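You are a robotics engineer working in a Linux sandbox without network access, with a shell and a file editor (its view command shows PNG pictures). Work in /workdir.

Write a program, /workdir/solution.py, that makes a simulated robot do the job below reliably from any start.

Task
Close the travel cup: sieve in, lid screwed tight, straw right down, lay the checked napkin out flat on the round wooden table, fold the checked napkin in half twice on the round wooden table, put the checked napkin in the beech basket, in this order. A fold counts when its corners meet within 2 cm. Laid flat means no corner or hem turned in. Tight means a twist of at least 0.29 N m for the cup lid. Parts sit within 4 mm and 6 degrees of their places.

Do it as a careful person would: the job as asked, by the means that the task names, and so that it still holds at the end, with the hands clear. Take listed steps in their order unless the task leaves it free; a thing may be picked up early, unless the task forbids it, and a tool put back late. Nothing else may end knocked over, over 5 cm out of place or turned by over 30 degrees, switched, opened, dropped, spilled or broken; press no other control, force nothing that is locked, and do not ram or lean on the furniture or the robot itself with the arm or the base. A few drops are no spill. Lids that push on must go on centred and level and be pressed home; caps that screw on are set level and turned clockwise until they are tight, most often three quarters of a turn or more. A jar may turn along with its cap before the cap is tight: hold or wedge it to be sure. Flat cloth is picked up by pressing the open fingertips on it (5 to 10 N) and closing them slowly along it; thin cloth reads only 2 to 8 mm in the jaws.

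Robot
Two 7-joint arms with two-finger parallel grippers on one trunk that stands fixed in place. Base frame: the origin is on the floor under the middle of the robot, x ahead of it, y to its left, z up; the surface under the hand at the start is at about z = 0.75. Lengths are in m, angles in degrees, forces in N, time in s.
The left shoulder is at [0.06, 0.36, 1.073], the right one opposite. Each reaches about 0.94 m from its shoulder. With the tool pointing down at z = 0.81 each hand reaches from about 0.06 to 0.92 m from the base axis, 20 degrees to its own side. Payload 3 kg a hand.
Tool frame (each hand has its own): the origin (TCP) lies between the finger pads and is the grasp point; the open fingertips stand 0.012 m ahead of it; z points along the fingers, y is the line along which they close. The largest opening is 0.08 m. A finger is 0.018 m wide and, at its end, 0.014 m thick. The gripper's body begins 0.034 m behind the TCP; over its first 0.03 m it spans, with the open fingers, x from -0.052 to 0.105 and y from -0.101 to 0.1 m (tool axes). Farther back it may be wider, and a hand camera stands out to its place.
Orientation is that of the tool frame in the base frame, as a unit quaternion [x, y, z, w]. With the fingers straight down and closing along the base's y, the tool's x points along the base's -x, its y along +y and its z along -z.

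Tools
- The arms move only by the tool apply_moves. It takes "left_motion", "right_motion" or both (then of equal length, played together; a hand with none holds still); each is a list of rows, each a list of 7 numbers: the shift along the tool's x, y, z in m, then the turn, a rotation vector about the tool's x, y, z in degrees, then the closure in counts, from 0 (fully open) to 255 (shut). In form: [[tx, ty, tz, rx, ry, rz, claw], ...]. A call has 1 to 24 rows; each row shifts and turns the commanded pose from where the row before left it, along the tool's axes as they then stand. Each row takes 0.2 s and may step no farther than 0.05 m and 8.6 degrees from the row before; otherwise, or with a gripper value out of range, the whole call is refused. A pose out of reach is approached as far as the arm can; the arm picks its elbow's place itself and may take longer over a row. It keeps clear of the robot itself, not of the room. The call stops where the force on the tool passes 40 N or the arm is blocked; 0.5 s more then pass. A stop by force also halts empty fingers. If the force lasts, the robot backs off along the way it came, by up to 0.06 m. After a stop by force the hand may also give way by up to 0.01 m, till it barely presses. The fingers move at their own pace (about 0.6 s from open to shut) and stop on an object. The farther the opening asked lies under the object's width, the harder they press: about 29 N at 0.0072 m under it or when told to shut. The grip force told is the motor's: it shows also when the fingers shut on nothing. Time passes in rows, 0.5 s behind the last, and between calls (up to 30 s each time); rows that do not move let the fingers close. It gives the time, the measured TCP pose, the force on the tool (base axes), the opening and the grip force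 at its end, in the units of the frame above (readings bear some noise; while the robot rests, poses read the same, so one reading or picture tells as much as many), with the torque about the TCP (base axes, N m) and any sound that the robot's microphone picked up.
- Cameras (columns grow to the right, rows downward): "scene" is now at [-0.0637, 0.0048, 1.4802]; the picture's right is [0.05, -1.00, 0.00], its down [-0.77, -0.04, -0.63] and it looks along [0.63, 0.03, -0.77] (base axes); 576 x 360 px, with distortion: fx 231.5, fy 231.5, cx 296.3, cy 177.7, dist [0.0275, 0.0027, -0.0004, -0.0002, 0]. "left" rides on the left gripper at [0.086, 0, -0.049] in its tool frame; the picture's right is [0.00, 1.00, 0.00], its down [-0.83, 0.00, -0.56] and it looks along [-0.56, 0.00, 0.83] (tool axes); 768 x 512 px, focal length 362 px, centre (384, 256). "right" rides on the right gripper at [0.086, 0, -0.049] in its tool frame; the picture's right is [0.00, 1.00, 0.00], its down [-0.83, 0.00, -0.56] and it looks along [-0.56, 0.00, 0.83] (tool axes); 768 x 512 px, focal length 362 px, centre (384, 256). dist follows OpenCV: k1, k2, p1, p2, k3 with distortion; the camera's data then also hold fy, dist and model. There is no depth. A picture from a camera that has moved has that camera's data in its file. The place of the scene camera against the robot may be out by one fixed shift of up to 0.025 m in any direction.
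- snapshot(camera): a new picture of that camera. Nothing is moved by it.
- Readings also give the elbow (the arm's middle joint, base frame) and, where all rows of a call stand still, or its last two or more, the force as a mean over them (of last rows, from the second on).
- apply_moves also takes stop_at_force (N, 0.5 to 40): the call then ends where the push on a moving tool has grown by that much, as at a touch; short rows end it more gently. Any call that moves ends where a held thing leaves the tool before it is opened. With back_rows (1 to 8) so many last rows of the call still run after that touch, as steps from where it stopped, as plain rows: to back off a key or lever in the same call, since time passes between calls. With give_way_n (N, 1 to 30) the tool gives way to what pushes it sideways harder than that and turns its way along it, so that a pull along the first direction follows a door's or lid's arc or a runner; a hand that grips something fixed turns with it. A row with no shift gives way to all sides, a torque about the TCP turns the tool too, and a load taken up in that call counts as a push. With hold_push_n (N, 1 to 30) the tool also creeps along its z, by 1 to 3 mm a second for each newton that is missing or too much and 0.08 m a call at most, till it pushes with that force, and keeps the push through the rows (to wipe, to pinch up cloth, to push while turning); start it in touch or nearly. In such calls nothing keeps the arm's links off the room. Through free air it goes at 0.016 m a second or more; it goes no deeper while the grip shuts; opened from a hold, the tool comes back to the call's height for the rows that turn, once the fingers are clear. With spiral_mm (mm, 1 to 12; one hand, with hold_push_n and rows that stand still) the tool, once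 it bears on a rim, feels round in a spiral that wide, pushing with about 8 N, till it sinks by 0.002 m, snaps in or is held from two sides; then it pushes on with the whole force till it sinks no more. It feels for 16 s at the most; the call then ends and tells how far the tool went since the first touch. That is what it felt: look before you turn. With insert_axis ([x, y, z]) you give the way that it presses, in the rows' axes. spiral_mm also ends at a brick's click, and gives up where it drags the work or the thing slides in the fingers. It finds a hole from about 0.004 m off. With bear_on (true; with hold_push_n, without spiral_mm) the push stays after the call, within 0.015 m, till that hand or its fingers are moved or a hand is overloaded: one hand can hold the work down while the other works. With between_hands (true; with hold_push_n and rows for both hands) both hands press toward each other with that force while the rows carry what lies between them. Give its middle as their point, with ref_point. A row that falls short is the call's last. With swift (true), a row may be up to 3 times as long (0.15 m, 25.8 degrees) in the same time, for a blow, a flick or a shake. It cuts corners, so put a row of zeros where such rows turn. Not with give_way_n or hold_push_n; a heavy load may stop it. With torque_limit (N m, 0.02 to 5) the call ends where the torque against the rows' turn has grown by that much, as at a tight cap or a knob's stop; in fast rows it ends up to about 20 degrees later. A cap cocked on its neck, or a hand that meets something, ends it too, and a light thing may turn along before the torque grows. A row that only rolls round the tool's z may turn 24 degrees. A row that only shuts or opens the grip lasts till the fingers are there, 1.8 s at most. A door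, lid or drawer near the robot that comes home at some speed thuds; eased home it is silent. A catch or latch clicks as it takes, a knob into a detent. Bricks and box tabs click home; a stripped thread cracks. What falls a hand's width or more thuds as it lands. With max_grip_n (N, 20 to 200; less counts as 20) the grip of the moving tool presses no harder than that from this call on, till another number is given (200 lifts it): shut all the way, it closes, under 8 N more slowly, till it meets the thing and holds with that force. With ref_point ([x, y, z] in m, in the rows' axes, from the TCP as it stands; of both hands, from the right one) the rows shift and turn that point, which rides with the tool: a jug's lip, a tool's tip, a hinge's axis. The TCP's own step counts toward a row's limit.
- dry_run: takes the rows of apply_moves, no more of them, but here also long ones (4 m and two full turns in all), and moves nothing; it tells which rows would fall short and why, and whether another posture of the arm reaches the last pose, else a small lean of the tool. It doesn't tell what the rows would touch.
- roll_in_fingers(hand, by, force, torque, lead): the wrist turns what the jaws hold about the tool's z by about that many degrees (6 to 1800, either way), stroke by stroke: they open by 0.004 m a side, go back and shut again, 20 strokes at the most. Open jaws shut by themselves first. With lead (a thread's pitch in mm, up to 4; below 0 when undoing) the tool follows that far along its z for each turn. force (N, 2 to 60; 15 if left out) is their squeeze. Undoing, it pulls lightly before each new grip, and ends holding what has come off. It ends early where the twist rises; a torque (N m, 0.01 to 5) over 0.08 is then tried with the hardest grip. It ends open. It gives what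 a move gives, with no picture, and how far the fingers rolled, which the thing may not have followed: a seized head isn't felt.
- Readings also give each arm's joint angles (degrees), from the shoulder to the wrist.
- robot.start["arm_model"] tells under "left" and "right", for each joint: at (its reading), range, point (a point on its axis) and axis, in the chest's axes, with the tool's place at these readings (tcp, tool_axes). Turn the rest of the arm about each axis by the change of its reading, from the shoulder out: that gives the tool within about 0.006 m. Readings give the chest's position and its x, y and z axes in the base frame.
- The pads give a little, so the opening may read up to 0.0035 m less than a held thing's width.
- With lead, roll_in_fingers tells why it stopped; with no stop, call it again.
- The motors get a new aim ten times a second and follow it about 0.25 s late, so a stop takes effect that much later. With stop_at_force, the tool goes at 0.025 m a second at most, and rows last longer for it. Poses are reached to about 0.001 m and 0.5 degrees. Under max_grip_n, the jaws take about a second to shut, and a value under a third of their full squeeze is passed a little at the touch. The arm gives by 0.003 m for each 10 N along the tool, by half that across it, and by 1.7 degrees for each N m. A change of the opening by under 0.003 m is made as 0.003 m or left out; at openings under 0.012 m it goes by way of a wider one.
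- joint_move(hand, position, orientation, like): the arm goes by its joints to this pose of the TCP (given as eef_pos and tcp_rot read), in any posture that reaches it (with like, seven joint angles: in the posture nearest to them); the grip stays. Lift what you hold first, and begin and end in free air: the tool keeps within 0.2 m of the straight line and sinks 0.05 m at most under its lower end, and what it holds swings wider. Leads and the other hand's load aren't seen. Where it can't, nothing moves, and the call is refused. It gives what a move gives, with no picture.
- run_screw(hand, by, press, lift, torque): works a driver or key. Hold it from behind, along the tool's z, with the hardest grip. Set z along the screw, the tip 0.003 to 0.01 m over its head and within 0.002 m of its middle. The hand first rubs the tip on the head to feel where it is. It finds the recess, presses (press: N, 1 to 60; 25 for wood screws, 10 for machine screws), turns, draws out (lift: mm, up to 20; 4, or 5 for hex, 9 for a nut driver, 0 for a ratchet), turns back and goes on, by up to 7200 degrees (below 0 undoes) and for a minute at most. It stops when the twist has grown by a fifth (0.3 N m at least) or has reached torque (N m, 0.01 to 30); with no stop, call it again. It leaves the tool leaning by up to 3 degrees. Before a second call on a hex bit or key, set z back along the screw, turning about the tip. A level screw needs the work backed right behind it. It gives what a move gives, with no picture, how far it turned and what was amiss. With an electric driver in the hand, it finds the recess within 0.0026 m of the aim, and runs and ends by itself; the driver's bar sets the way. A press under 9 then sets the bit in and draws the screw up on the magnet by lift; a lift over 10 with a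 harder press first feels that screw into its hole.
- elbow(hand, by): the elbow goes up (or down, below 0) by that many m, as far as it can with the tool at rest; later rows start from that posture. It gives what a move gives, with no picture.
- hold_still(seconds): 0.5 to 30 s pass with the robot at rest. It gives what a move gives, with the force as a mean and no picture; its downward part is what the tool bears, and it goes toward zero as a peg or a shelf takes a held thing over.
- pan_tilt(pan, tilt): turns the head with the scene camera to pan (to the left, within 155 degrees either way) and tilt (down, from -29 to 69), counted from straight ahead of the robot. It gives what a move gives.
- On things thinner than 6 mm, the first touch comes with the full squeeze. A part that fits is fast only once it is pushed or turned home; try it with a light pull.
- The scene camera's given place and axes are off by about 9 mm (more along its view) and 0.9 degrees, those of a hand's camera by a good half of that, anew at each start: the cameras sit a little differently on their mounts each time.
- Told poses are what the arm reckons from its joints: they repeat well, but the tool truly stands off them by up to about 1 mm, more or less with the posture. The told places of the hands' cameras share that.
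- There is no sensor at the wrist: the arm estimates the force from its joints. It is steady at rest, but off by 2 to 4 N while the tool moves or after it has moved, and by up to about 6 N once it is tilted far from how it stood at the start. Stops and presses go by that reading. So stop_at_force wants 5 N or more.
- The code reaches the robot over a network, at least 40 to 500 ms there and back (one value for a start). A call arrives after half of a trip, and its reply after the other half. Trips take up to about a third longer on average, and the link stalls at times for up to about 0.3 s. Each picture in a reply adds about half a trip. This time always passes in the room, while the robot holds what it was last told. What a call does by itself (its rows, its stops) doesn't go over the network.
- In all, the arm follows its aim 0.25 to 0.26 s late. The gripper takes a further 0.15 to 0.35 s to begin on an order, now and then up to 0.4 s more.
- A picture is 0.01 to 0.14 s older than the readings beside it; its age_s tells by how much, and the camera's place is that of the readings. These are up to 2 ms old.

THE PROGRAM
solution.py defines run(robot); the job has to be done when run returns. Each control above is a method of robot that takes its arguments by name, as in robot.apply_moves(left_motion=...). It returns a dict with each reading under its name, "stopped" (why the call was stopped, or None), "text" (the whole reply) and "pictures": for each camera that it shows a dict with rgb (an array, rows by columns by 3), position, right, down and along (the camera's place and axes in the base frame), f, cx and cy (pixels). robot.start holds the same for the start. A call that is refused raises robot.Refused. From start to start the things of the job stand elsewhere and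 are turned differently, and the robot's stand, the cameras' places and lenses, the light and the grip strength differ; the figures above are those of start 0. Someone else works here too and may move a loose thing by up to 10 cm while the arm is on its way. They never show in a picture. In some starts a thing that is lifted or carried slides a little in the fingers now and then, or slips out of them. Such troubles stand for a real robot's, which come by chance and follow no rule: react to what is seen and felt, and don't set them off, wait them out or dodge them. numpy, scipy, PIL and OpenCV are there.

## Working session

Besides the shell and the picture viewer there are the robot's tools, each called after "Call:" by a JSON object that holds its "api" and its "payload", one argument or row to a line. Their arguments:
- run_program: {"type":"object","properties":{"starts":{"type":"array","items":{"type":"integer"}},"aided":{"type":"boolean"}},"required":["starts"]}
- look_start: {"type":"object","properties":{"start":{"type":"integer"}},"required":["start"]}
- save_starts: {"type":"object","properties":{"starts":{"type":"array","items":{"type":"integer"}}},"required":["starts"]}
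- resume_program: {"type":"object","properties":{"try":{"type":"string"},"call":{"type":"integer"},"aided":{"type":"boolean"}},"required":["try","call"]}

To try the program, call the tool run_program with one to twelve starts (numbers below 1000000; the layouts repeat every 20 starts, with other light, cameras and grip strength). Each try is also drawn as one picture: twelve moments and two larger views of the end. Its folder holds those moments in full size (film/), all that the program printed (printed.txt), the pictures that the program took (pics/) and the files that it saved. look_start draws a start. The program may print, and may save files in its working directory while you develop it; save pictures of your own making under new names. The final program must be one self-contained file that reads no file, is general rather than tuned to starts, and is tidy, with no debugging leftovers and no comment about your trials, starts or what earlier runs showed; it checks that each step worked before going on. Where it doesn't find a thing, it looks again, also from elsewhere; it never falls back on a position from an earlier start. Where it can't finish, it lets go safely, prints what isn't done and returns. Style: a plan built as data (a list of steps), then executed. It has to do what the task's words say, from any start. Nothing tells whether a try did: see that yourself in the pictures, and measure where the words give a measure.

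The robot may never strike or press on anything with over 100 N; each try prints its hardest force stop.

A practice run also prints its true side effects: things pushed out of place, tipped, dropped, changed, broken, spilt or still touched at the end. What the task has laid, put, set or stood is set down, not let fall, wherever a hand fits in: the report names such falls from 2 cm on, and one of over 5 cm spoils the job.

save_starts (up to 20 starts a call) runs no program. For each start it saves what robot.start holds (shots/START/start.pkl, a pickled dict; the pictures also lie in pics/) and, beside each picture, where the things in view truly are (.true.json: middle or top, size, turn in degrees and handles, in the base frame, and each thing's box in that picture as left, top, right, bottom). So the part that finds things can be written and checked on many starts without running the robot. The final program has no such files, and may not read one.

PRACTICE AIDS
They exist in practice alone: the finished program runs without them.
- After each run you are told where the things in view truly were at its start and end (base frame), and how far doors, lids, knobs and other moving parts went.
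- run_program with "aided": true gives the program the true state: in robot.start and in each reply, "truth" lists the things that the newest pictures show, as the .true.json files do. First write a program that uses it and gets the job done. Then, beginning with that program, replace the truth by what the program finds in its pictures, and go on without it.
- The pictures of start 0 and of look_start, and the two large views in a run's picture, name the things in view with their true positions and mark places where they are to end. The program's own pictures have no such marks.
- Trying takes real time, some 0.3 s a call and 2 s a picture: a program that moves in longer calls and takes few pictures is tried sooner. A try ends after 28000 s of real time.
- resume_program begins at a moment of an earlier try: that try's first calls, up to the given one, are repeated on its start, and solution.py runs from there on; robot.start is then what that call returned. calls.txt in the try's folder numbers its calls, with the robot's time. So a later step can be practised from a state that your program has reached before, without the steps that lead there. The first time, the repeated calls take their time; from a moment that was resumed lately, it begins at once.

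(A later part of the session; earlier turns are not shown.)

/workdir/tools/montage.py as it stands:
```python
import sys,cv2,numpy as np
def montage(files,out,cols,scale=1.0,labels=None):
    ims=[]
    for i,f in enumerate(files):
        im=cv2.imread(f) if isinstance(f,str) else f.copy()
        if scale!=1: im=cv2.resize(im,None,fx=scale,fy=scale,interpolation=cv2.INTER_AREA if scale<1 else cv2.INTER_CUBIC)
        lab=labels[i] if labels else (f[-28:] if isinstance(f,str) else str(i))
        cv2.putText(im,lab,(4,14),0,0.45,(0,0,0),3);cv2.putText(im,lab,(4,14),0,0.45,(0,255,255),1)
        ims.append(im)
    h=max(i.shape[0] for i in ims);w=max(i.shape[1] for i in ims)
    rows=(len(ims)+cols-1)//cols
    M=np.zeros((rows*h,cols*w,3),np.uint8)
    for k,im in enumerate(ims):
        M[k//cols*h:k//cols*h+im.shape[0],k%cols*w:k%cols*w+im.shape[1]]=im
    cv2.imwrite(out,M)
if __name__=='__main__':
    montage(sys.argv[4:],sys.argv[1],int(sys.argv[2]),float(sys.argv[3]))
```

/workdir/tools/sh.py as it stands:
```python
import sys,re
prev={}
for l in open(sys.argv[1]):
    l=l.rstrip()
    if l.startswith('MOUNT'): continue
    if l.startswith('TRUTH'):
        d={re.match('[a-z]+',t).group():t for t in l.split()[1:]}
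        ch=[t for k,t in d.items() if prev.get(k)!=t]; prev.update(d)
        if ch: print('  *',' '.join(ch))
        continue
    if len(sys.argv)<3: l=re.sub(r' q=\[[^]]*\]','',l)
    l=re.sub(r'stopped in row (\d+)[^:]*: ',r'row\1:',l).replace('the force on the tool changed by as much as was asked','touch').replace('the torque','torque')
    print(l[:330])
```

```bash
cd /workdir; R=runs/019_start0/pics; python3 tools/montage.py tmp/m.png 3 0.8 $R/009_right.png $R/016_left.png $R/021_left.png $R/025_right.png $R/039_right.png $R/047_left.png $R/048_left.png $R/052_right.png $R/060_left.png
```

```text
(no output)
```

View /workdir/tmp/m.png

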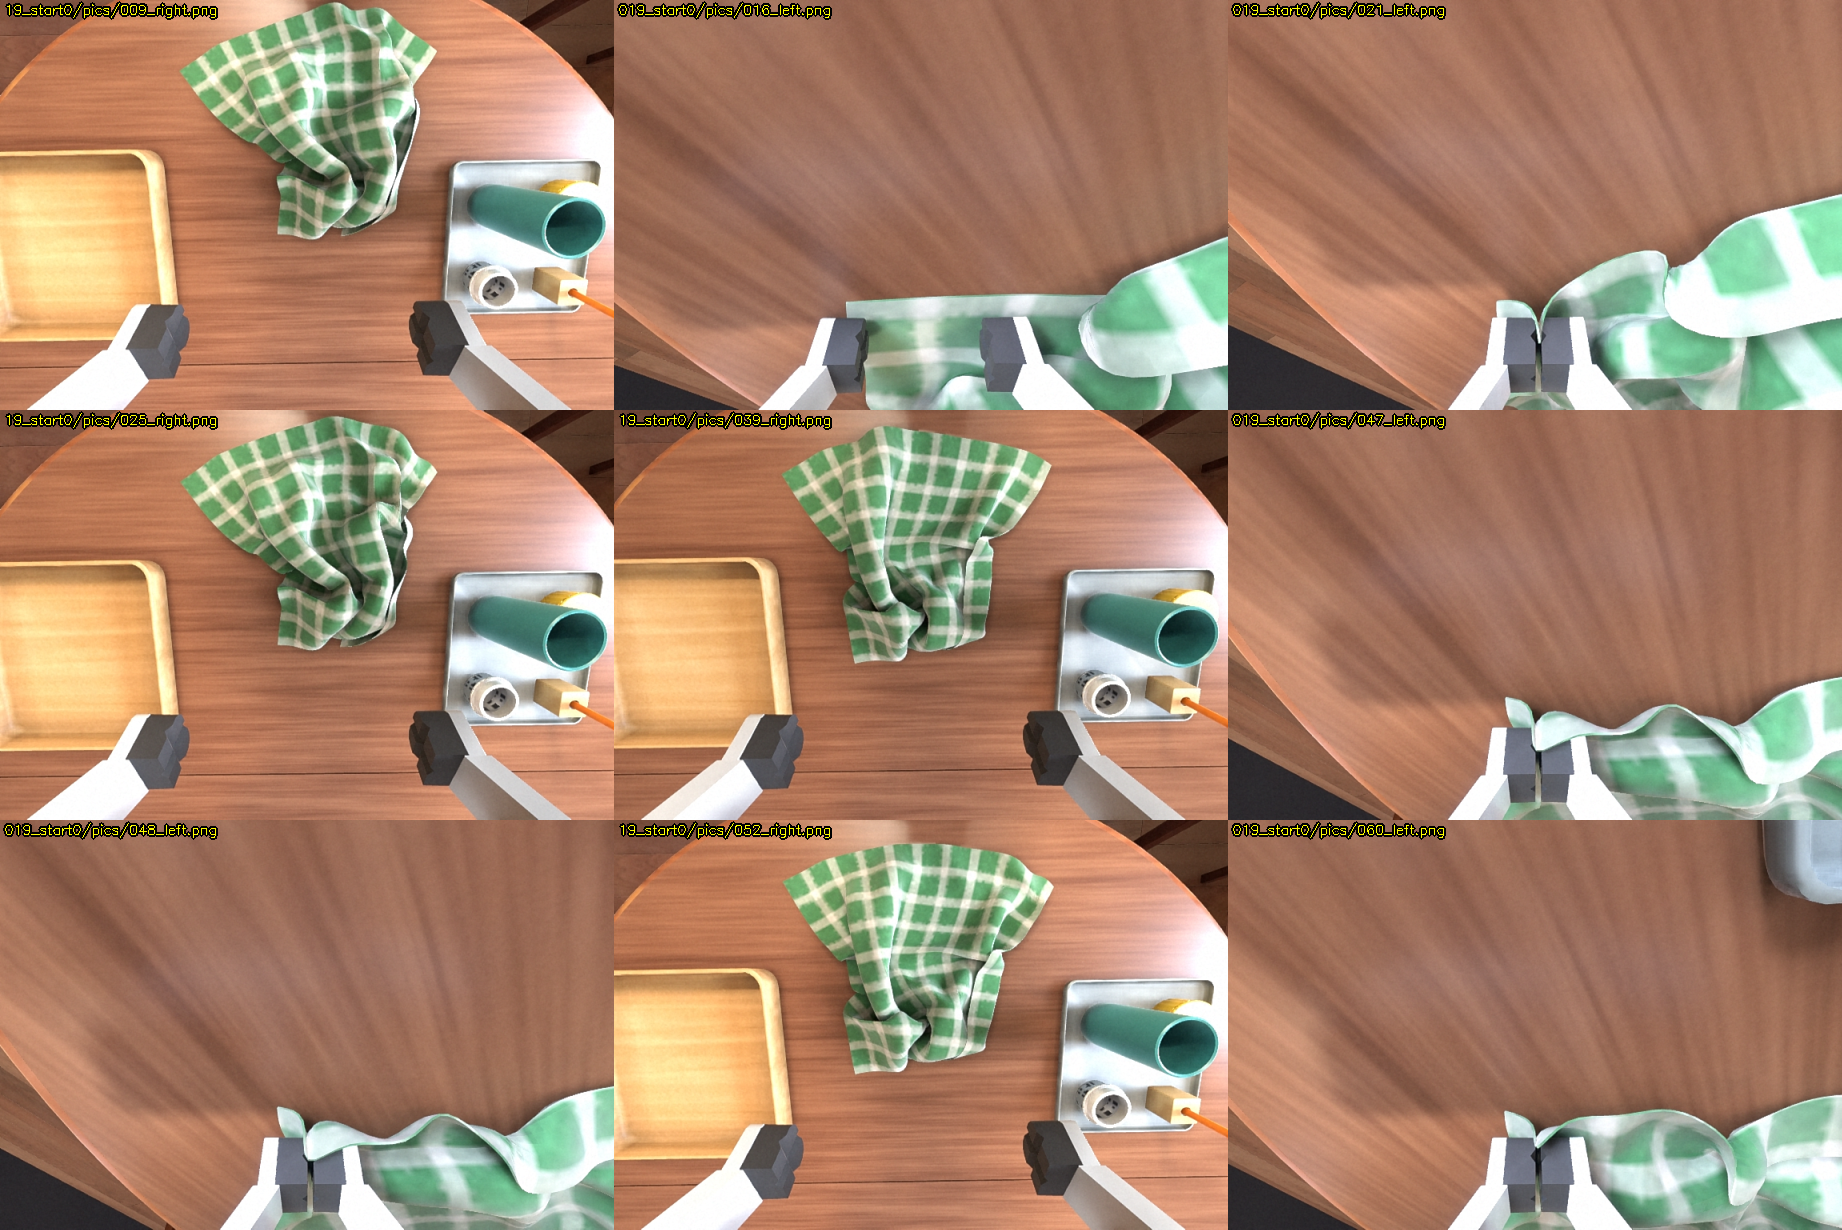

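```bash
cd /workdir; R=runs/019_start8/pics; python3 tools/montage.py tmp/m.png 3 0.8 $R/057_right.png $R/082_right.png $R/090_right.png $R/100_left.png $R/101_right.png $R/104_left.png $R/106_right.png $R/112_right.png $R/122_right.png $R/125_left.png $R/130_right.png $R/133_right.png; python3 tools/sh.py runs/019_start8/log.txt | tail -75 | cut -c1-230
```

```text
t=129.1 l [0.406,-0.216,0.775] az=90 e=[1.0,-0.1,0.0][-0.2,-0.1,-0.1] F=[1.7,-2.5,0.7] T=-0.02 w=0.0021 g=21.5
t=129.1 r [0.4048,-0.515,0.7742] az=270 e=[-0.2,-0.9,-0.8][0.2,-0.1,-0.1] F=[-1.4,-1.6,0.0] T=0.06 w=0.0021 g=20.8
t=131.9 l [0.3721,-0.2155,0.8001] az=90 e=[0.1,0.4,0.1][-0.2,-0.1,-0.1] F=[0.6,-2.9,0.5] T=-0.15 w=0.0301 g=0.1
t=131.9 r [0.3718,-0.5143,0.7986] az=270 e=[-0.2,-0.2,-1.4][0.2,-0.1,-0.1] F=[0.2,-0.7,0.6] T=0.0 w=0.0301 g=0.2
t=133.9 l [0.3328,-0.1848,0.9392] az=90 e=[0.8,1.1,-0.8][-0.2,-0.1,-0.2] F=[0.7,-2.0,1.3] T=-0.02 w=0.0301 g=0.0
t=133.9 r [0.3709,-0.565,0.9391] az=270 e=[-1.1,-0.9,-0.9][0.2,0.0,-0.2] F=[1.3,1.0,0.6] T=-0.01 w=0.0301 g=0.0
t=138.8 l [0.3612,0.0307,0.9994] az=90 e=[1.2,0.7,-0.6][0.2,0.1,-0.2] F=[1.2,-1.5,0.9] T=0.12 w=0.08 g=0.1
t=138.8 r [0.5249,-0.3605,1.0313] az=180 e=[-0.3,-0.5,-1.1][-0.1,0.1,-0.1] F=[-2.1,0.0,-1.3] T=0.09 w=0.08 g=0.0
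NAP right [[554,-200,751],[548,-534,751],[538,-532,751],[540,-206,751]] 0.5 0.767 [[548,-534,751],[554,-200,751],[387,-204,765],[383,-532,762]]
SAY FOLD1 [[-14,-6],[-10,2]] 0.767
t=142.1 r [0.4621,-0.3675,0.7644] az=179 e=[-0.4,-0.5,-1.6][0.1,-0.2,-0.3] F=[-0.1,0.2,1.5] T=0.12 w=0.08 g=0.1
t=143.8 r [0.4624,-0.3676,0.7639] az=180 e=[0.3,-0.1,-0.5][0.2,0.1,-0.0] F=[-1.0,0.9,8.8] T=0.08 w=0.08 g=0.2
t=149.4 r [0.4873,-0.2911,0.7637] az=270 e=[0.7,-0.6,2.5][-0.2,-0.0,-0.2] F=[-0.2,-1.6,8.5] T=-0.14 w=0.08 g=0.0
t=150.7 r [0.4865,-0.291,0.8194] az=270 e=[-0.1,-0.5,-0.6][-0.2,-0.0,-0.2] F=[-1.2,-1.3,0.6] T=0.09 w=0.08 g=0.0
t=154.9 r [0.5261,-0.3606,1.0325] az=180 e=[0.9,-0.6,0.1][-0.3,-0.2,-0.1] F=[-2.2,0.5,0.3] T=0.03 w=0.08 g=0.1
NAP right [[332,-198,730],[656,-210,751],[655,-220,751],[333,-208,737]] 0.5 0.767 [[656,-210,751],[332,-198,730],[319,-358,765],[650,-374,762]]
SAY TURNED -3.8 [[1,-10],[-1,-10]] [9,135,0]
t=159.2 l [0.4507,-0.1499,0.9487] az=90 e=[0.7,0.1,-1.3][0.2,0.2,0.0] F=[0.7,-1.1,0.9] T=-0.08 w=0.08 g=0.0
t=159.2 r [0.4899,-0.4005,0.9192] az=270 e=[-0.1,-0.5,-0.8][0.2,-0.2,-0.2] F=[-0.9,0.2,0.1] T=0.24 w=0.08 g=0.1
t=161.4 l [0.4906,-0.2166,0.8992] az=90 e=[0.1,0.4,-0.8][0.0,0.0,0.0] F=[1.0,-2.6,1.9] T=0.16 w=0.08 g=0.1
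t=161.4 r [0.4818,-0.3525,0.8999] az=270 e=[0.3,-0.4,-0.1][0.0,-0.2,-0.2] F=[-0.5,-1.5,-0.7] T=0.05 w=0.08 g=0.0
t=163.4 l [0.4907,-0.2173,0.7662] az=86 e=[0.2,-0.3,-0.8][0.2,0.2,-0.0] F=[1.3,-0.9,1.6] T=-0.05 w=0.08 g=0.0
t=163.4 r [0.4813,-0.3524,0.7665] az=266 e=[-0.2,-0.3,-0.5][0.0,0.2,-0.0] F=[-0.3,-1.1,0.9] T=-0.08 w=0.08 g=0.1
t=164.6 l [0.4911,-0.2177,0.7634] az=86 e=[0.6,-0.7,-3.6][0.0,0.0,0.0] F=[1.3,-2.1,2.2] T=-0.13 w=0.08 g=0.1 row2:the force on the tool passed its limit at 40 N (the readings are from after the stop) ['stops so far: 1,the hardest 
t=164.6 r [0.4817,-0.3525,0.764] az=266 e=[0.2,-0.4,-3.0][-0.1,0.0,0.0] F=[-1.0,-0.8,3.2] T=-0.12 w=0.08 g=0.1 row2:the force on the tool passed its limit at 40 N (the readings are from after the stop) ['stops so far: 1,the hardes
t=168.3 l [0.491,-0.2207,0.7626] az=86 e=[-0.1,-3.0,-0.8][0.0,0.4,-0.4] F=[-1.9,-1.4,21.7] T=-0.08 w=0.003 g=21.7  ['stops so far: 1,the hardest at 40 N']
t=168.3 r [0.4822,-0.3523,0.7638] az=266 e=[0.5,0.2,-0.2][0.0,0.3,-0.0] F=[-3.0,1.0,19.9] T=0.03 w=0.0087 g=20.5  ['stops so far: 1,the hardest at 40 N']
t=169.9 l [0.4899,-0.2185,0.7727] az=86 e=[-1.2,-0.8,-5.3][0.0,0.3,-0.0] F=[0.6,-5.1,0.4] T=0.2 w=0.003 g=21.5  ['stops so far: 1,the hardest at 40 N']
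t=169.9 r [0.4822,-0.3512,0.777] az=266 e=[0.5,1.3,-1.0][-0.1,0.1,-0.1] F=[0.9,2.3,-1.0] T=0.07 w=0.003 g=7.5  ['stops so far: 1,the hardest at 40 N']
SAY held [(0.003, 21.5), (0.003, 7.5)]
t=171.3 l [0.4907,-0.2185,0.8047] az=86 e=[-0.4,-0.8,-5.3][0.1,0.3,-0.2] F=[0.2,-6.5,0.6] T=-0.16 w=0.003 g=22.0  ['stops so far: 1,the hardest at 40 N']
t=171.3 r [0.4821,-0.3517,0.8086] az=266 e=[0.4,0.8,-1.4][0.1,0.2,-0.0] F=[1.6,3.1,-1.9] T=0.06 w=0.0028 g=8.1  ['stops so far: 1,the hardest at 40 N']
NAP left [[375,-195,751],[611,-215,751],[620,-225,751],[378,-204,751]] 0.37 0.824 [[620,-225,751],[375,-195,751],[362,-358,765],[600,-379,763]]
NAP right [[375,-195,751],[611,-215,751],[620,-225,751],[378,-204,751]] 0.37 0.824 [[620,-225,751],[375,-195,751],[362,-358,765],[600,-379,763]]
SAY two [43,-45,-35,45]
t=175.5 l [0.4904,-0.2192,0.901] az=86 e=[-51.6,5.0,-16.0][-3.7,0.2,-0.1] F=[0.1,-4.3,0.8] T=0.03 w=0.003 g=22.0  ['stops so far: 1,the hardest at 40 N']
t=175.5 r [0.4823,-0.3503,0.9161] az=266 e=[-59.7,5.5,-0.9][-3.9,0.2,-0.0] F=[-0.9,-0.2,-1.8] T=0.09 w=0.0028 g=7.6  ['stops so far: 1,the hardest at 40 N']
SAY short l 0.054
SAY short r 0.06
t=176.9 l [0.4896,-0.2197,0.9012] az=86 e=[-0.8,-0.5,0.2][0.0,0.0,0.0] F=[0.2,-3.9,1.7] T=-0.04 w=0.003 g=22.1  ['stops so far: 1,the hardest at 40 N']
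t=176.9 r [0.4821,-0.3506,0.9163] az=266 e=[-0.2,-0.3,0.2][0.0,-0.1,-0.1] F=[-0.2,0.2,-1.8] T=0.09 w=0.0028 g=7.7  ['stops so far: 1,the hardest at 40 N']
NAP left [[477,-213,759],[513,-218,761],[520,-229,751],[490,-230,759]] 0.07 0.93 [[509,-211,824],[483,-203,875],[461,-376,772],[505,-381,771]]
NAP right [[478,-213,759],[513,-218,761],[520,-229,751],[491,-230,759]] 0.07 0.93 [[509,-211,824],[483,-203,875],[461,-376,772],[505,-381,771]]
t=182.7 l [0.409,-0.2243,0.7759] az=90 e=[-1.0,-0.1,0.9][0.2,0.1,0.2] F=[1.2,-2.7,4.7] T=0.14 w=0.003 g=22.2  ['stops so far: 1,the hardest at 40 N']
t=182.7 r [0.4097,-0.356,0.7759] az=270 e=[-0.3,-0.2,0.9][-0.2,-0.0,-0.2] F=[-0.1,0.7,3.7] T=0.01 w=0.0032 g=8.5  ['stops so far: 1,the hardest at 40 N']
t=185.6 l [0.3762,-0.2241,0.8001] az=90 e=[-0.8,0.1,0.1][0.2,0.2,0.0] F=[1.7,-0.8,0.9] T=0.0 w=0.0299 g=0.1  ['stops so far: 1,the hardest at 40 N']
t=185.6 r [0.3763,-0.3563,0.8] az=270 e=[-0.7,-0.5,0.0][-0.2,0.0,0.0] F=[0.3,-1.2,-0.5] T=0.04 w=0.0297 g=0.0  ['stops so far: 1,the hardest at 40 N']
t=188.1 l [0.3374,-0.1936,0.939] az=90 e=[0.4,0.6,-1.0][0.2,0.2,-0.1] F=[1.8,-0.7,-0.2] T=0.1 w=0.0299 g=0.0  ['stops so far: 1,the hardest at 40 N']
t=188.1 r [0.3764,-0.4063,0.94] az=270 e=[-0.6,-0.5,-0.0][-0.1,0.0,0.0] F=[1.0,-0.3,-0.7] T=0.03 w=0.0297 g=0.1  ['stops so far: 1,the hardest at 40 N']
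t=193.1 l [0.3584,0.0298,1.0] az=90 e=[-1.6,-0.2,0.0][-0.2,0.0,0.2] F=[0.7,-1.8,0.7] T=0.13 w=0.08 g=0.1  ['stops so far: 1,the hardest at 40 N']
t=193.1 r [0.5247,-0.36,1.0329] az=180 e=[-0.5,0.0,0.5][-0.1,-0.1,-0.2] F=[-3.6,0.3,2.2] T=-0.01 w=0.0796 g=0.1  ['stops so far: 1,the hardest at 40 N']
NAP right [[495,-209,751],[533,-219,752],[546,-224,751],[527,-221,751]] 0.27 0.775 [[546,-224,751],[372,-210,765],[366,-358,761],[527,-381,775]]
SAY FOLD2 53 [[-30,9],[8,-1],[21,-6],[2,-3]] 0.775
t=196.1 l [0.3878,-0.1338,1.0321] az=115 e=[-0.5,-0.4,-0.5][0.1,-0.3,0.3] F=[2.5,-4.4,0.7] T=0.05 w=0.08 g=0.1  ['stops so far: 1,the hardest at 40 N']
t=200.9 r [0.3866,-0.3466,0.9205] az=313 e=[0.2,-0.9,0.5][0.3,-0.2,-0.2] F=[0.7,-0.1,0.9] T=0.06 w=0.0796 g=0.0  ['stops so far: 1,the hardest at 40 N']
t=203.2 r [0.3857,-0.3467,0.7683] az=313 e=[-0.7,-1.0,0.3][0.3,-0.4,0.0] F=[0.3,1.6,1.0] T=0.01 w=0.0596 g=0.1  ['stops so far: 1,the hardest at 40 N']
t=204.7 r [0.3864,-0.3463,0.7637] az=313 e=[-0.0,-0.6,-4.3][0.3,0.1,0.2] F=[-0.1,-1.6,2.4] T=0.03 w=0.0596 g=0.5 row4:the force on the tool passed its limit at 40 N (the readings are from after the stop) ['stops so far: 2,the hard
t=206.2 r [0.3889,-0.3446,0.7641] az=313 e=[-17.6,-16.8,0.4][0.0,0.0,0.1] F=[-1.6,1.3,3.2] T=0.04 w=0.0511 g=0.2 row3:the force on the tool passed its limit at 40 N (the readings are from after the stop) ['stops so far: 3,the hard
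SAY stop 0.0511
t=208.0 r [0.3966,-0.3386,0.7645] az=313 e=[-9.3,-9.6,0.4][0.0,0.7,0.4] F=[-0.5,-1.9,0.1] T=0.09 w=0.0244 g=0.5 row6:the force on the tool passed its limit at 40 N (the readings are from after the stop) ['stops so far: 4,the harde
SAY stop 0.0244
t=209.6 r [0.4012,-0.3356,0.7649] az=313 e=[-2.5,-3.6,0.4][0.2,0.4,0.2] F=[-0.5,-0.8,2.5] T=0.05 w=0.0053 g=1.8 row4:the force on the tool passed its limit at 40 N (the readings are from after the stop) ['stops so far: 5,the harde
SAY stop 0.0053
t=211.1 r [0.4013,-0.3356,0.7769] az=313 e=[0.1,0.0,-0.8][0.0,0.2,0.2] F=[0.5,0.2,-1.3] T=0.12 w=0.003 g=22.1  ['stops so far: 5,the hardest at 40 N']
NAP right [[495,-214,751],[530,-226,753],[544,-231,751],[526,-226,751]] 0.24 0.793 [[544,-231,751],[371,-214,764],[411,-367,770],[526,-382,781]]
SAY four 0.003
t=215.4 r [0.4642,-0.2717,0.9892] az=313 e=[-0.7,0.3,-0.8][0.0,0.4,0.1] F=[-0.9,-1.4,-1.1] T=-0.09 w=0.003 g=21.1  ['stops so far: 5,the hardest at 40 N']
NAP left [[450,-276,787],[487,-275,809],[488,-296,805],[476,-274,801]] 0.11 1.005 [[572,-323,928],[412,-191,892],[397,-214,877],[516,-370,904]]
SAY hang [[-14,-4,-202],[23,-3,-180],[24,-24,-184],[12,-2,-188]]
t=229.2 r [0.6013,-0.7061,0.7813] az=315 e=[1.2,0.8,-0.7][0.1,0.1,0.1] F=[-2.1,0.2,0.4] T=-0.13 w=0.003 g=21.4  ['stops so far: 5,the hardest at 40 N']
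NAP right [[697,-580,756],[729,-589,758],[750,-615,756],[727,-592,756]] 0.24 0.797 [[726,-746,781],[729,-589,758],[567,-581,762],[615,-735,771]]
t=232.3 r [0.5855,-0.7209,0.8481] az=315 e=[-0.4,0.2,-1.9][0.1,0.2,0.2] F=[-0.1,0.0,-1.2] T=0.01 w=0.0297 g=0.0  ['stops so far: 5,the hardest at 40 N']
t=237.6 r [0.6968,-0.6558,0.9713] az=180 e=[-0.3,0.2,1.3][0.1,0.3,0.1] F=[-1.6,0.4,1.5] T=0.11 w=0.08 g=0.1  ['stops so far: 5,the hardest at 40 N']
NAP right [[696,-582,756],[728,-591,758],[750,-617,756],[726,-594,756]] 0.26 0.785 [[728,-591,758],[566,-583,763],[588,-735,774],[725,-751,782]]
SAY BASKET 64 [[-29,14],[3,5],[25,-21],[1,2]] [725,-596,756] 0.785
```

View /workdir/tmp/m.png

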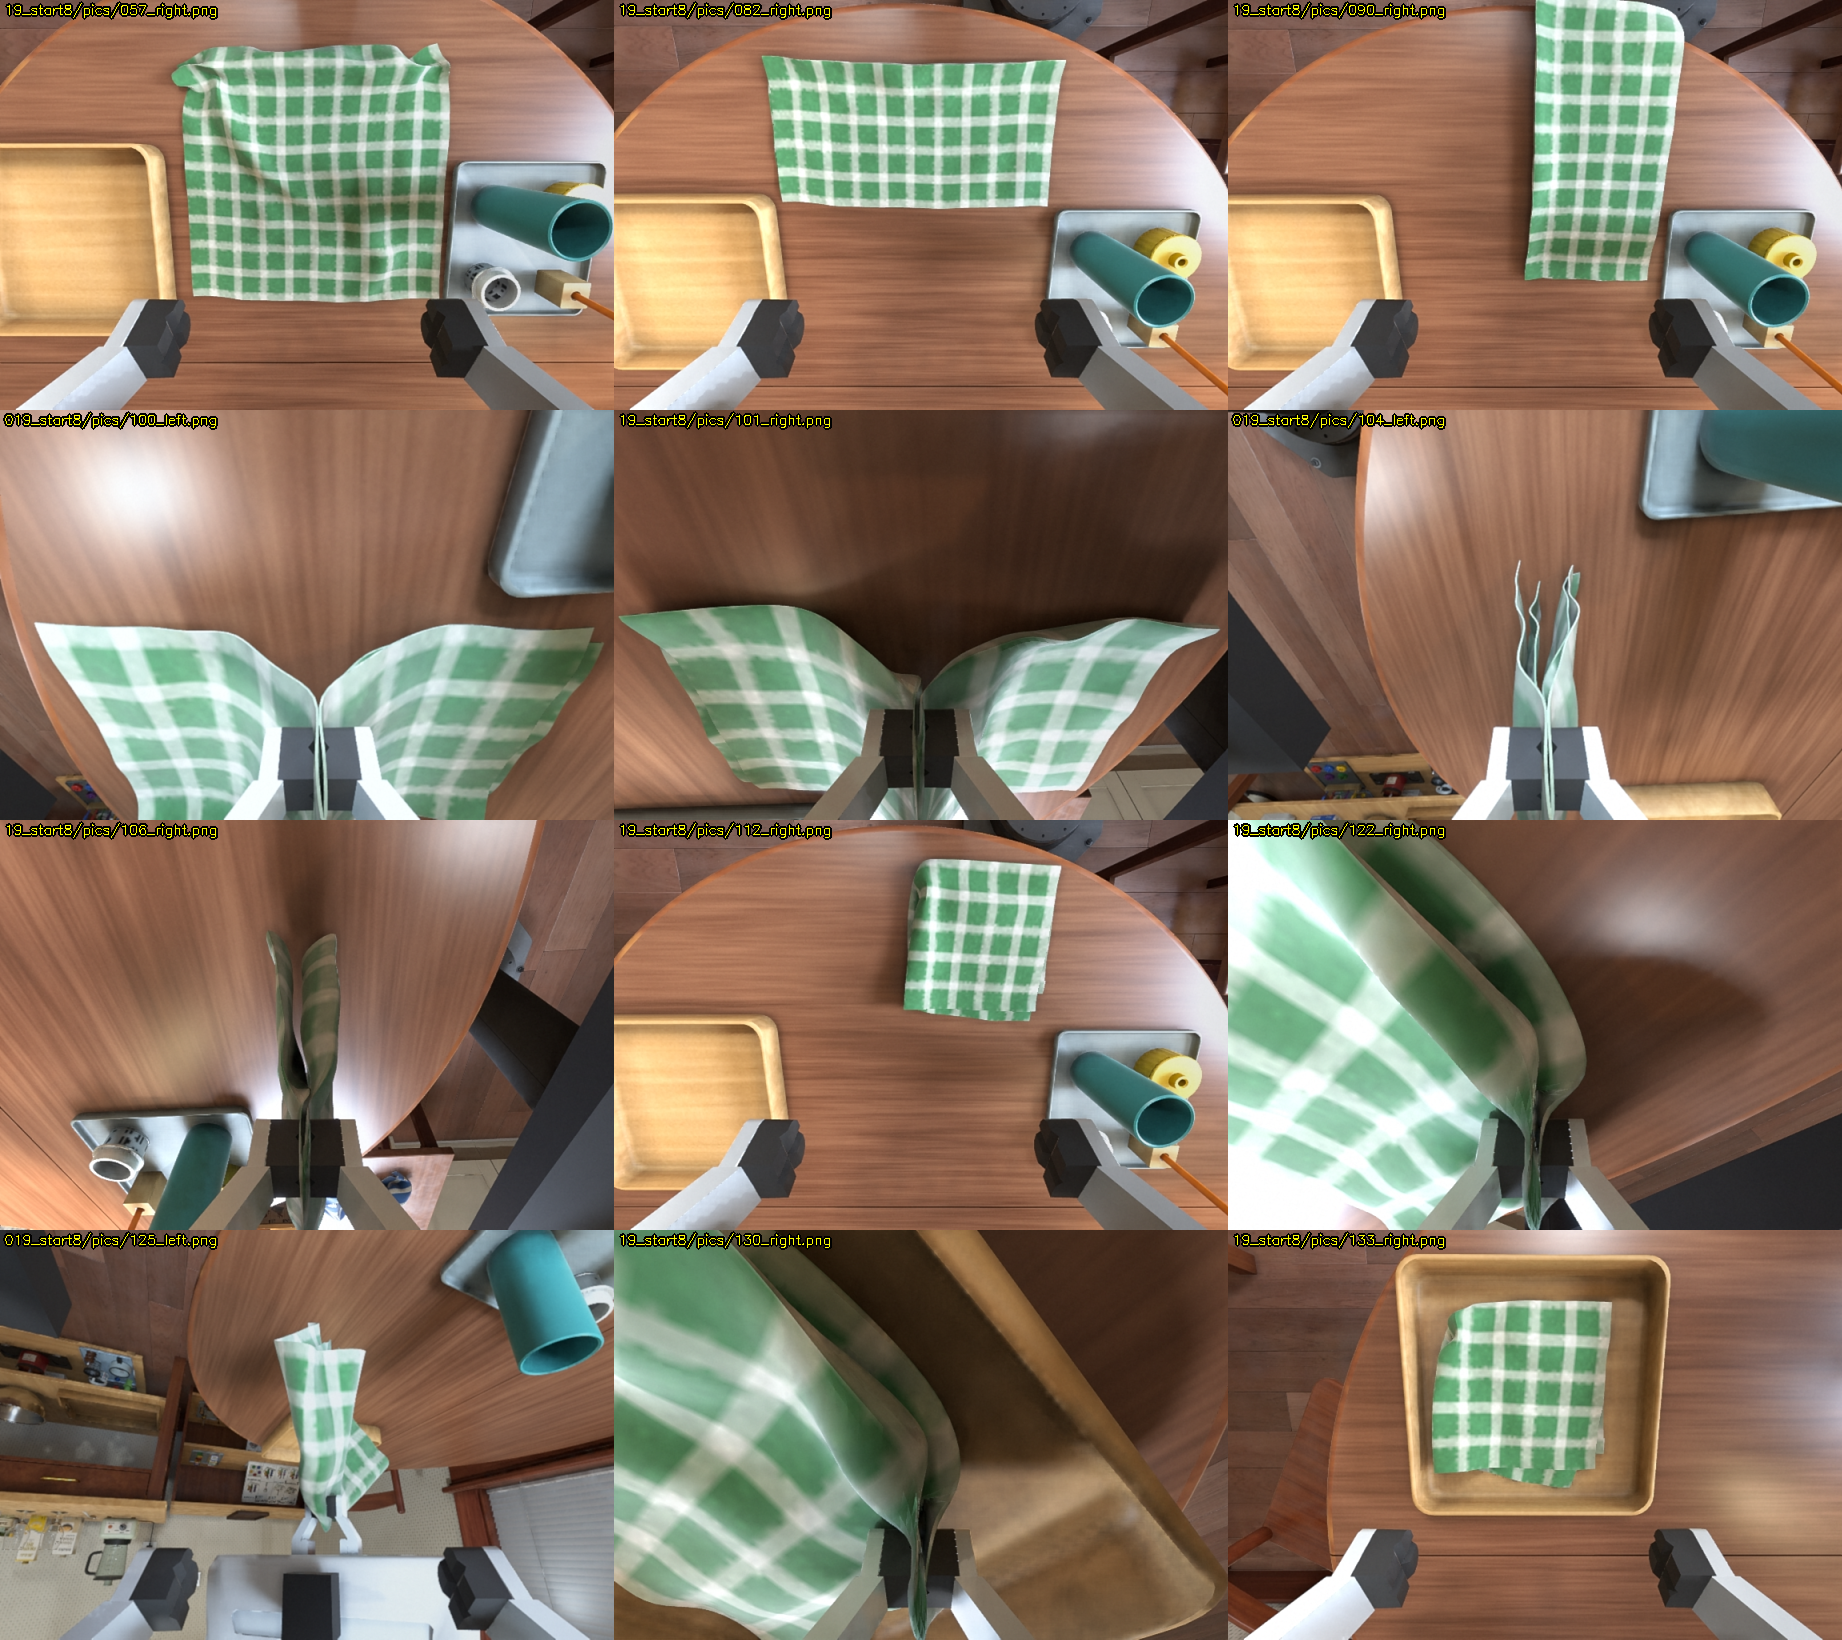

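```bash
cd /workdir; cat tmp/e11.py; grep -n "t=175.5" runs/019_start8/log.txt | cut -c1-400; grep -h "t=17[0-9]" runs/019_start8/log.txt | grep -o "^t=[0-9.]* [lr]\|q=\[[^]]*\]" | paste - - ; sed -n 100,104p runs/019_start8/calls.txt | cut -c1-300; echo; for f in runs/01[1-9]*/log.txt; do grep -B2 -H "SAY weak" $f | grep -o "^runs/[0-9a-z_]*\|F=\[[^]]*\]\| w=[0-9.]*\| g=[0-9.]*\|row [0-9]*" | tr '\n' ' ' | sed 's/runs/\nruns/g'; done | head -60
```

```text
import os
def run(robot):
    b=Bot(robot); h='right'; rng=np.random.default_rng(int.from_bytes(os.urandom(4),'little'))
    say=lambda *a: builtins.print(*a,end='; ')
    t0=time.time()
    b.go(h,dict(p=[0.55,-0.32,0.9],az=270,lean=(0,0),w=0.05))
    trials=[(w,F,m) for w in (0.03,0.04,0.05) for F in (4,10) for m in ('one','slow','steps')]
    spots=[(x,y) for x in (0.47,0.57,0.67) for y in (-0.42,-0.37,-0.32,-0.27,-0.22)]
    for k,i in enumerate(rng.permutation(len(trials))):
        w,F,m=trials[i]; x,y=spots[(k*4)%15]+rng.uniform(-0.01,0.01,2)
        b.go(h,dict(p=[x,y,0.80],w=w),dict(z=0.768))
        b.go(h,dict(n=4),hold_push_n=F); z0=b.pos(h)[2]; f0=b.last[h+'_force'][2]
        if m=='steps': st=b.go(h,dict(w=0.013,n=int((w-0.013)/0.0035)),dict(w=0),dict(n=2),hold_push_n=F,max_grip_n=200)
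        else: st=b.go(h,dict(w=0),dict(n=2),hold_push_n=F,max_grip_n=20 if m=='slow' else 200)
        z1=b.pos(h)[2]; f1=b.last[h+'_force'][2]; w1=b.width(h)
        b.go(h,dict(z=0.776))
        say(w,F,m,round(x,3),round(y,3),z0,f0,z1,f1,w1,'->',b.width(h),b.last[h+'_grasp_force'],'STOP' if st else '','\n')
        if b.width(h)>0.0005:
            b.go(h,dict(z=z0+0.0005),dict(w=w+0.004,n=4),dict(n=1),dict(z=0.80),max_grip_n=200)
        else: b.go(h,dict(z=0.80))
        if k%6==5: robot.snapshot(camera=h)
    say(time.time()-t0)
117:t=175.5 l [0.4904,-0.2192,0.901] az=86 e=[-51.6,5.0,-16.0][-3.7,0.2,-0.1] F=[0.1,-4.3,0.8] T=0.03 w=0.003 g=22.0 q=[23,50,42,82,-35,62,-22]  ['stops so far: 1,the hardest at 40 N']
118:t=175.5 r [0.4823,-0.3503,0.9161] az=266 e=[-59.7,5.5,-0.9][-3.9,0.2,-0.0] F=[-0.9,-0.2,-1.8] T=0.09 w=0.0028 g=7.6 q=[-32,-7,34,152,7,34,-90]  ['stops so far: 1,the hardest at 40 N']
t=171.3 l	q=[27,57,36,81,-38,53,-21]
t=171.3 r	q=[-39,16,34,150,-30,18,-64]
t=175.5 l	q=[23,50,42,82,-35,62,-22]
t=175.5 r	q=[-32,-7,34,152,7,34,-90]
t=176.9 l	q=[23,50,42,82,-35,62,-22]
t=176.9 r	q=[-32,-7,34,152,7,34,-90]
100 229.2 s apply_moves
101 229.5 s snapshot
102 232.3 s apply_moves
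103 237.6 s apply_moves
104 237.9 s snapshot


runs/012_start10 F=[-1.5,0.2,7.1]  w=0.042  g=0.0 
runs/012_start10 F=[-1.6,0.5,5.4]  w=0.0024  g=5.2 
runs/012_start10 
runs/012_start15 F=[-1.9,0.4,8.0]  w=0.0421  g=0.0 
runs/012_start15 F=[0.7,0.9,4.8]  w=0.0022  g=6.6 
runs/012_start15 
runs/012_start6 F=[0.8,-0.2,1.5]  w=0.052  g=0.1 
runs/012_start6 F=[-0.6,0.3,5.1]  w=0.0036  g=3.8 
runs/012_start6 
runs/012_start6 F=[0.1,0.2,2.5]  w=0.0034  g=4.5 
runs/012_start6 
runs/013_start0 F=[-0.8,3.5,9.1]  w=0.0469  g=0.1 
runs/013_start0 F=[0.3,0.1,10.6]  w=0.0037  g=8.8 
runs/013_start0 
runs/013_start0 F=[1.4,0.5,8.1]  w=0.0032  g=2.8 
runs/013_start0 
runs/013_start0 F=[-0.8,0.1,0.8]  w=0.0419  g=0.0 
runs/013_start0 F=[-0.8,-0.6,1.0]  w=0.0025  g=0.0 row 1 
runs/013_start0 
runs/013_start0 F=[-0.4,-0.4,1.2]  w=0.0469  g=0.1 row 3 
runs/013_start0 F=[0.7,-0.2,6.8]  w=0.0228  g=0.0 row 1 
runs/013_start0 
runs/013_start10 F=[-1.5,0.0,9.2]  w=0.042  g=0.0 
runs/013_start10 F=[-0.9,0.1,9.9]  w=0.0027  g=4.5 
runs/013_start10 
runs/013_start15 F=[-0.5,2.3,9.2]  w=0.0418  g=0.1 
runs/013_start15 F=[-0.7,0.7,9.8]  w=0.005  g=5.1 
runs/013_start15 
runs/013_start15 F=[0.3,2.0,9.4]  w=0.0025  g=5.9 
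runs/013_start15 
runs/013_start15 F=[-2.7,-1.1,11.5]  w=0.05  g=0.7 
runs/013_start15 F=[1.1,0.3,2.4]  w=0.0198  g=0.5 row 6 
runs/013_start15 
runs/013_start15 F=[-1.4,3.1,11.0]  w=0.04  g=1.0 
runs/013_start15 F=[-0.8,0.8,-0.8]  w=0.0263  g=0.1 row 3 
runs/013_start15 
runs/013_start15 F=[-1.9,3.5,10.1]  w=0.0457  g=0.7 
runs/013_start15 F=[-3.4,2.7,9.3]  w=0.023  g=1.3 
runs/013_start15 
runs/013_start15 F=[-0.7,0.3,-2.7]  w=0.05  g=0.1 row 1 
runs/013_start15 F=[0.2,0.4,-1.7]  w=0.0464  g=0.0 row 2 
runs/013_start15 
runs/013_start3 F=[1.1,1.2,9.1]  w=0.0422  g=0.4 
runs/013_start3 F=[1.3,0.6,9.6]  w=0.0042  g=5.9 
runs/013_start3 
runs/013_start3 F=[0.3,-0.4,10.1]  w=0.0027  g=6.7 
runs/013_start3 
runs/013_start3 F=[-0.8,-1.4,8.7]  w=0.0697  g=0.2 
runs/013_start3 F=[1.4,0.3,5.1]  w=0.0199  g=0.2 row 1 
runs/013_start3 
runs/013_start3 F=[-3.3,-1.4,11.4]  w=0.0794  g=0.0 
runs/013_start3 F=[1.1,-0.2,11.1]  w=0.0047  g=8.8 
runs/013_start3 
runs/013_start3 F=[0.7,-0.4,7.4]  w=0.0029  g=6.9 
runs/013_start3 
runs/013_start4 F=[0.8,0.4,1.3]  w=0.0416  g=0.0 
runs/013_start4 F=[-0.8,-0.1,0.5]  w=0.0178  g=0.0 row 1 
runs/013_start4 
runs/013_start5 F=[1.7,0.4,7.8]  w=0.0415  g=0.0 
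```

```bash
cd /workdir; R=runs/019_start3/pics; Q=runs/019_start6/pics; S=runs/019_start4/pics; python3 tools/montage.py tmp/m.png 3 0.7 $R/045_right.png $R/052_right.png $R/096_left.png $Q/017_left.png $Q/027_right.png $Q/040_right.png $Q/084_left.png $S/041_right.png $S/049_right.png
```

```text
(no output)
```

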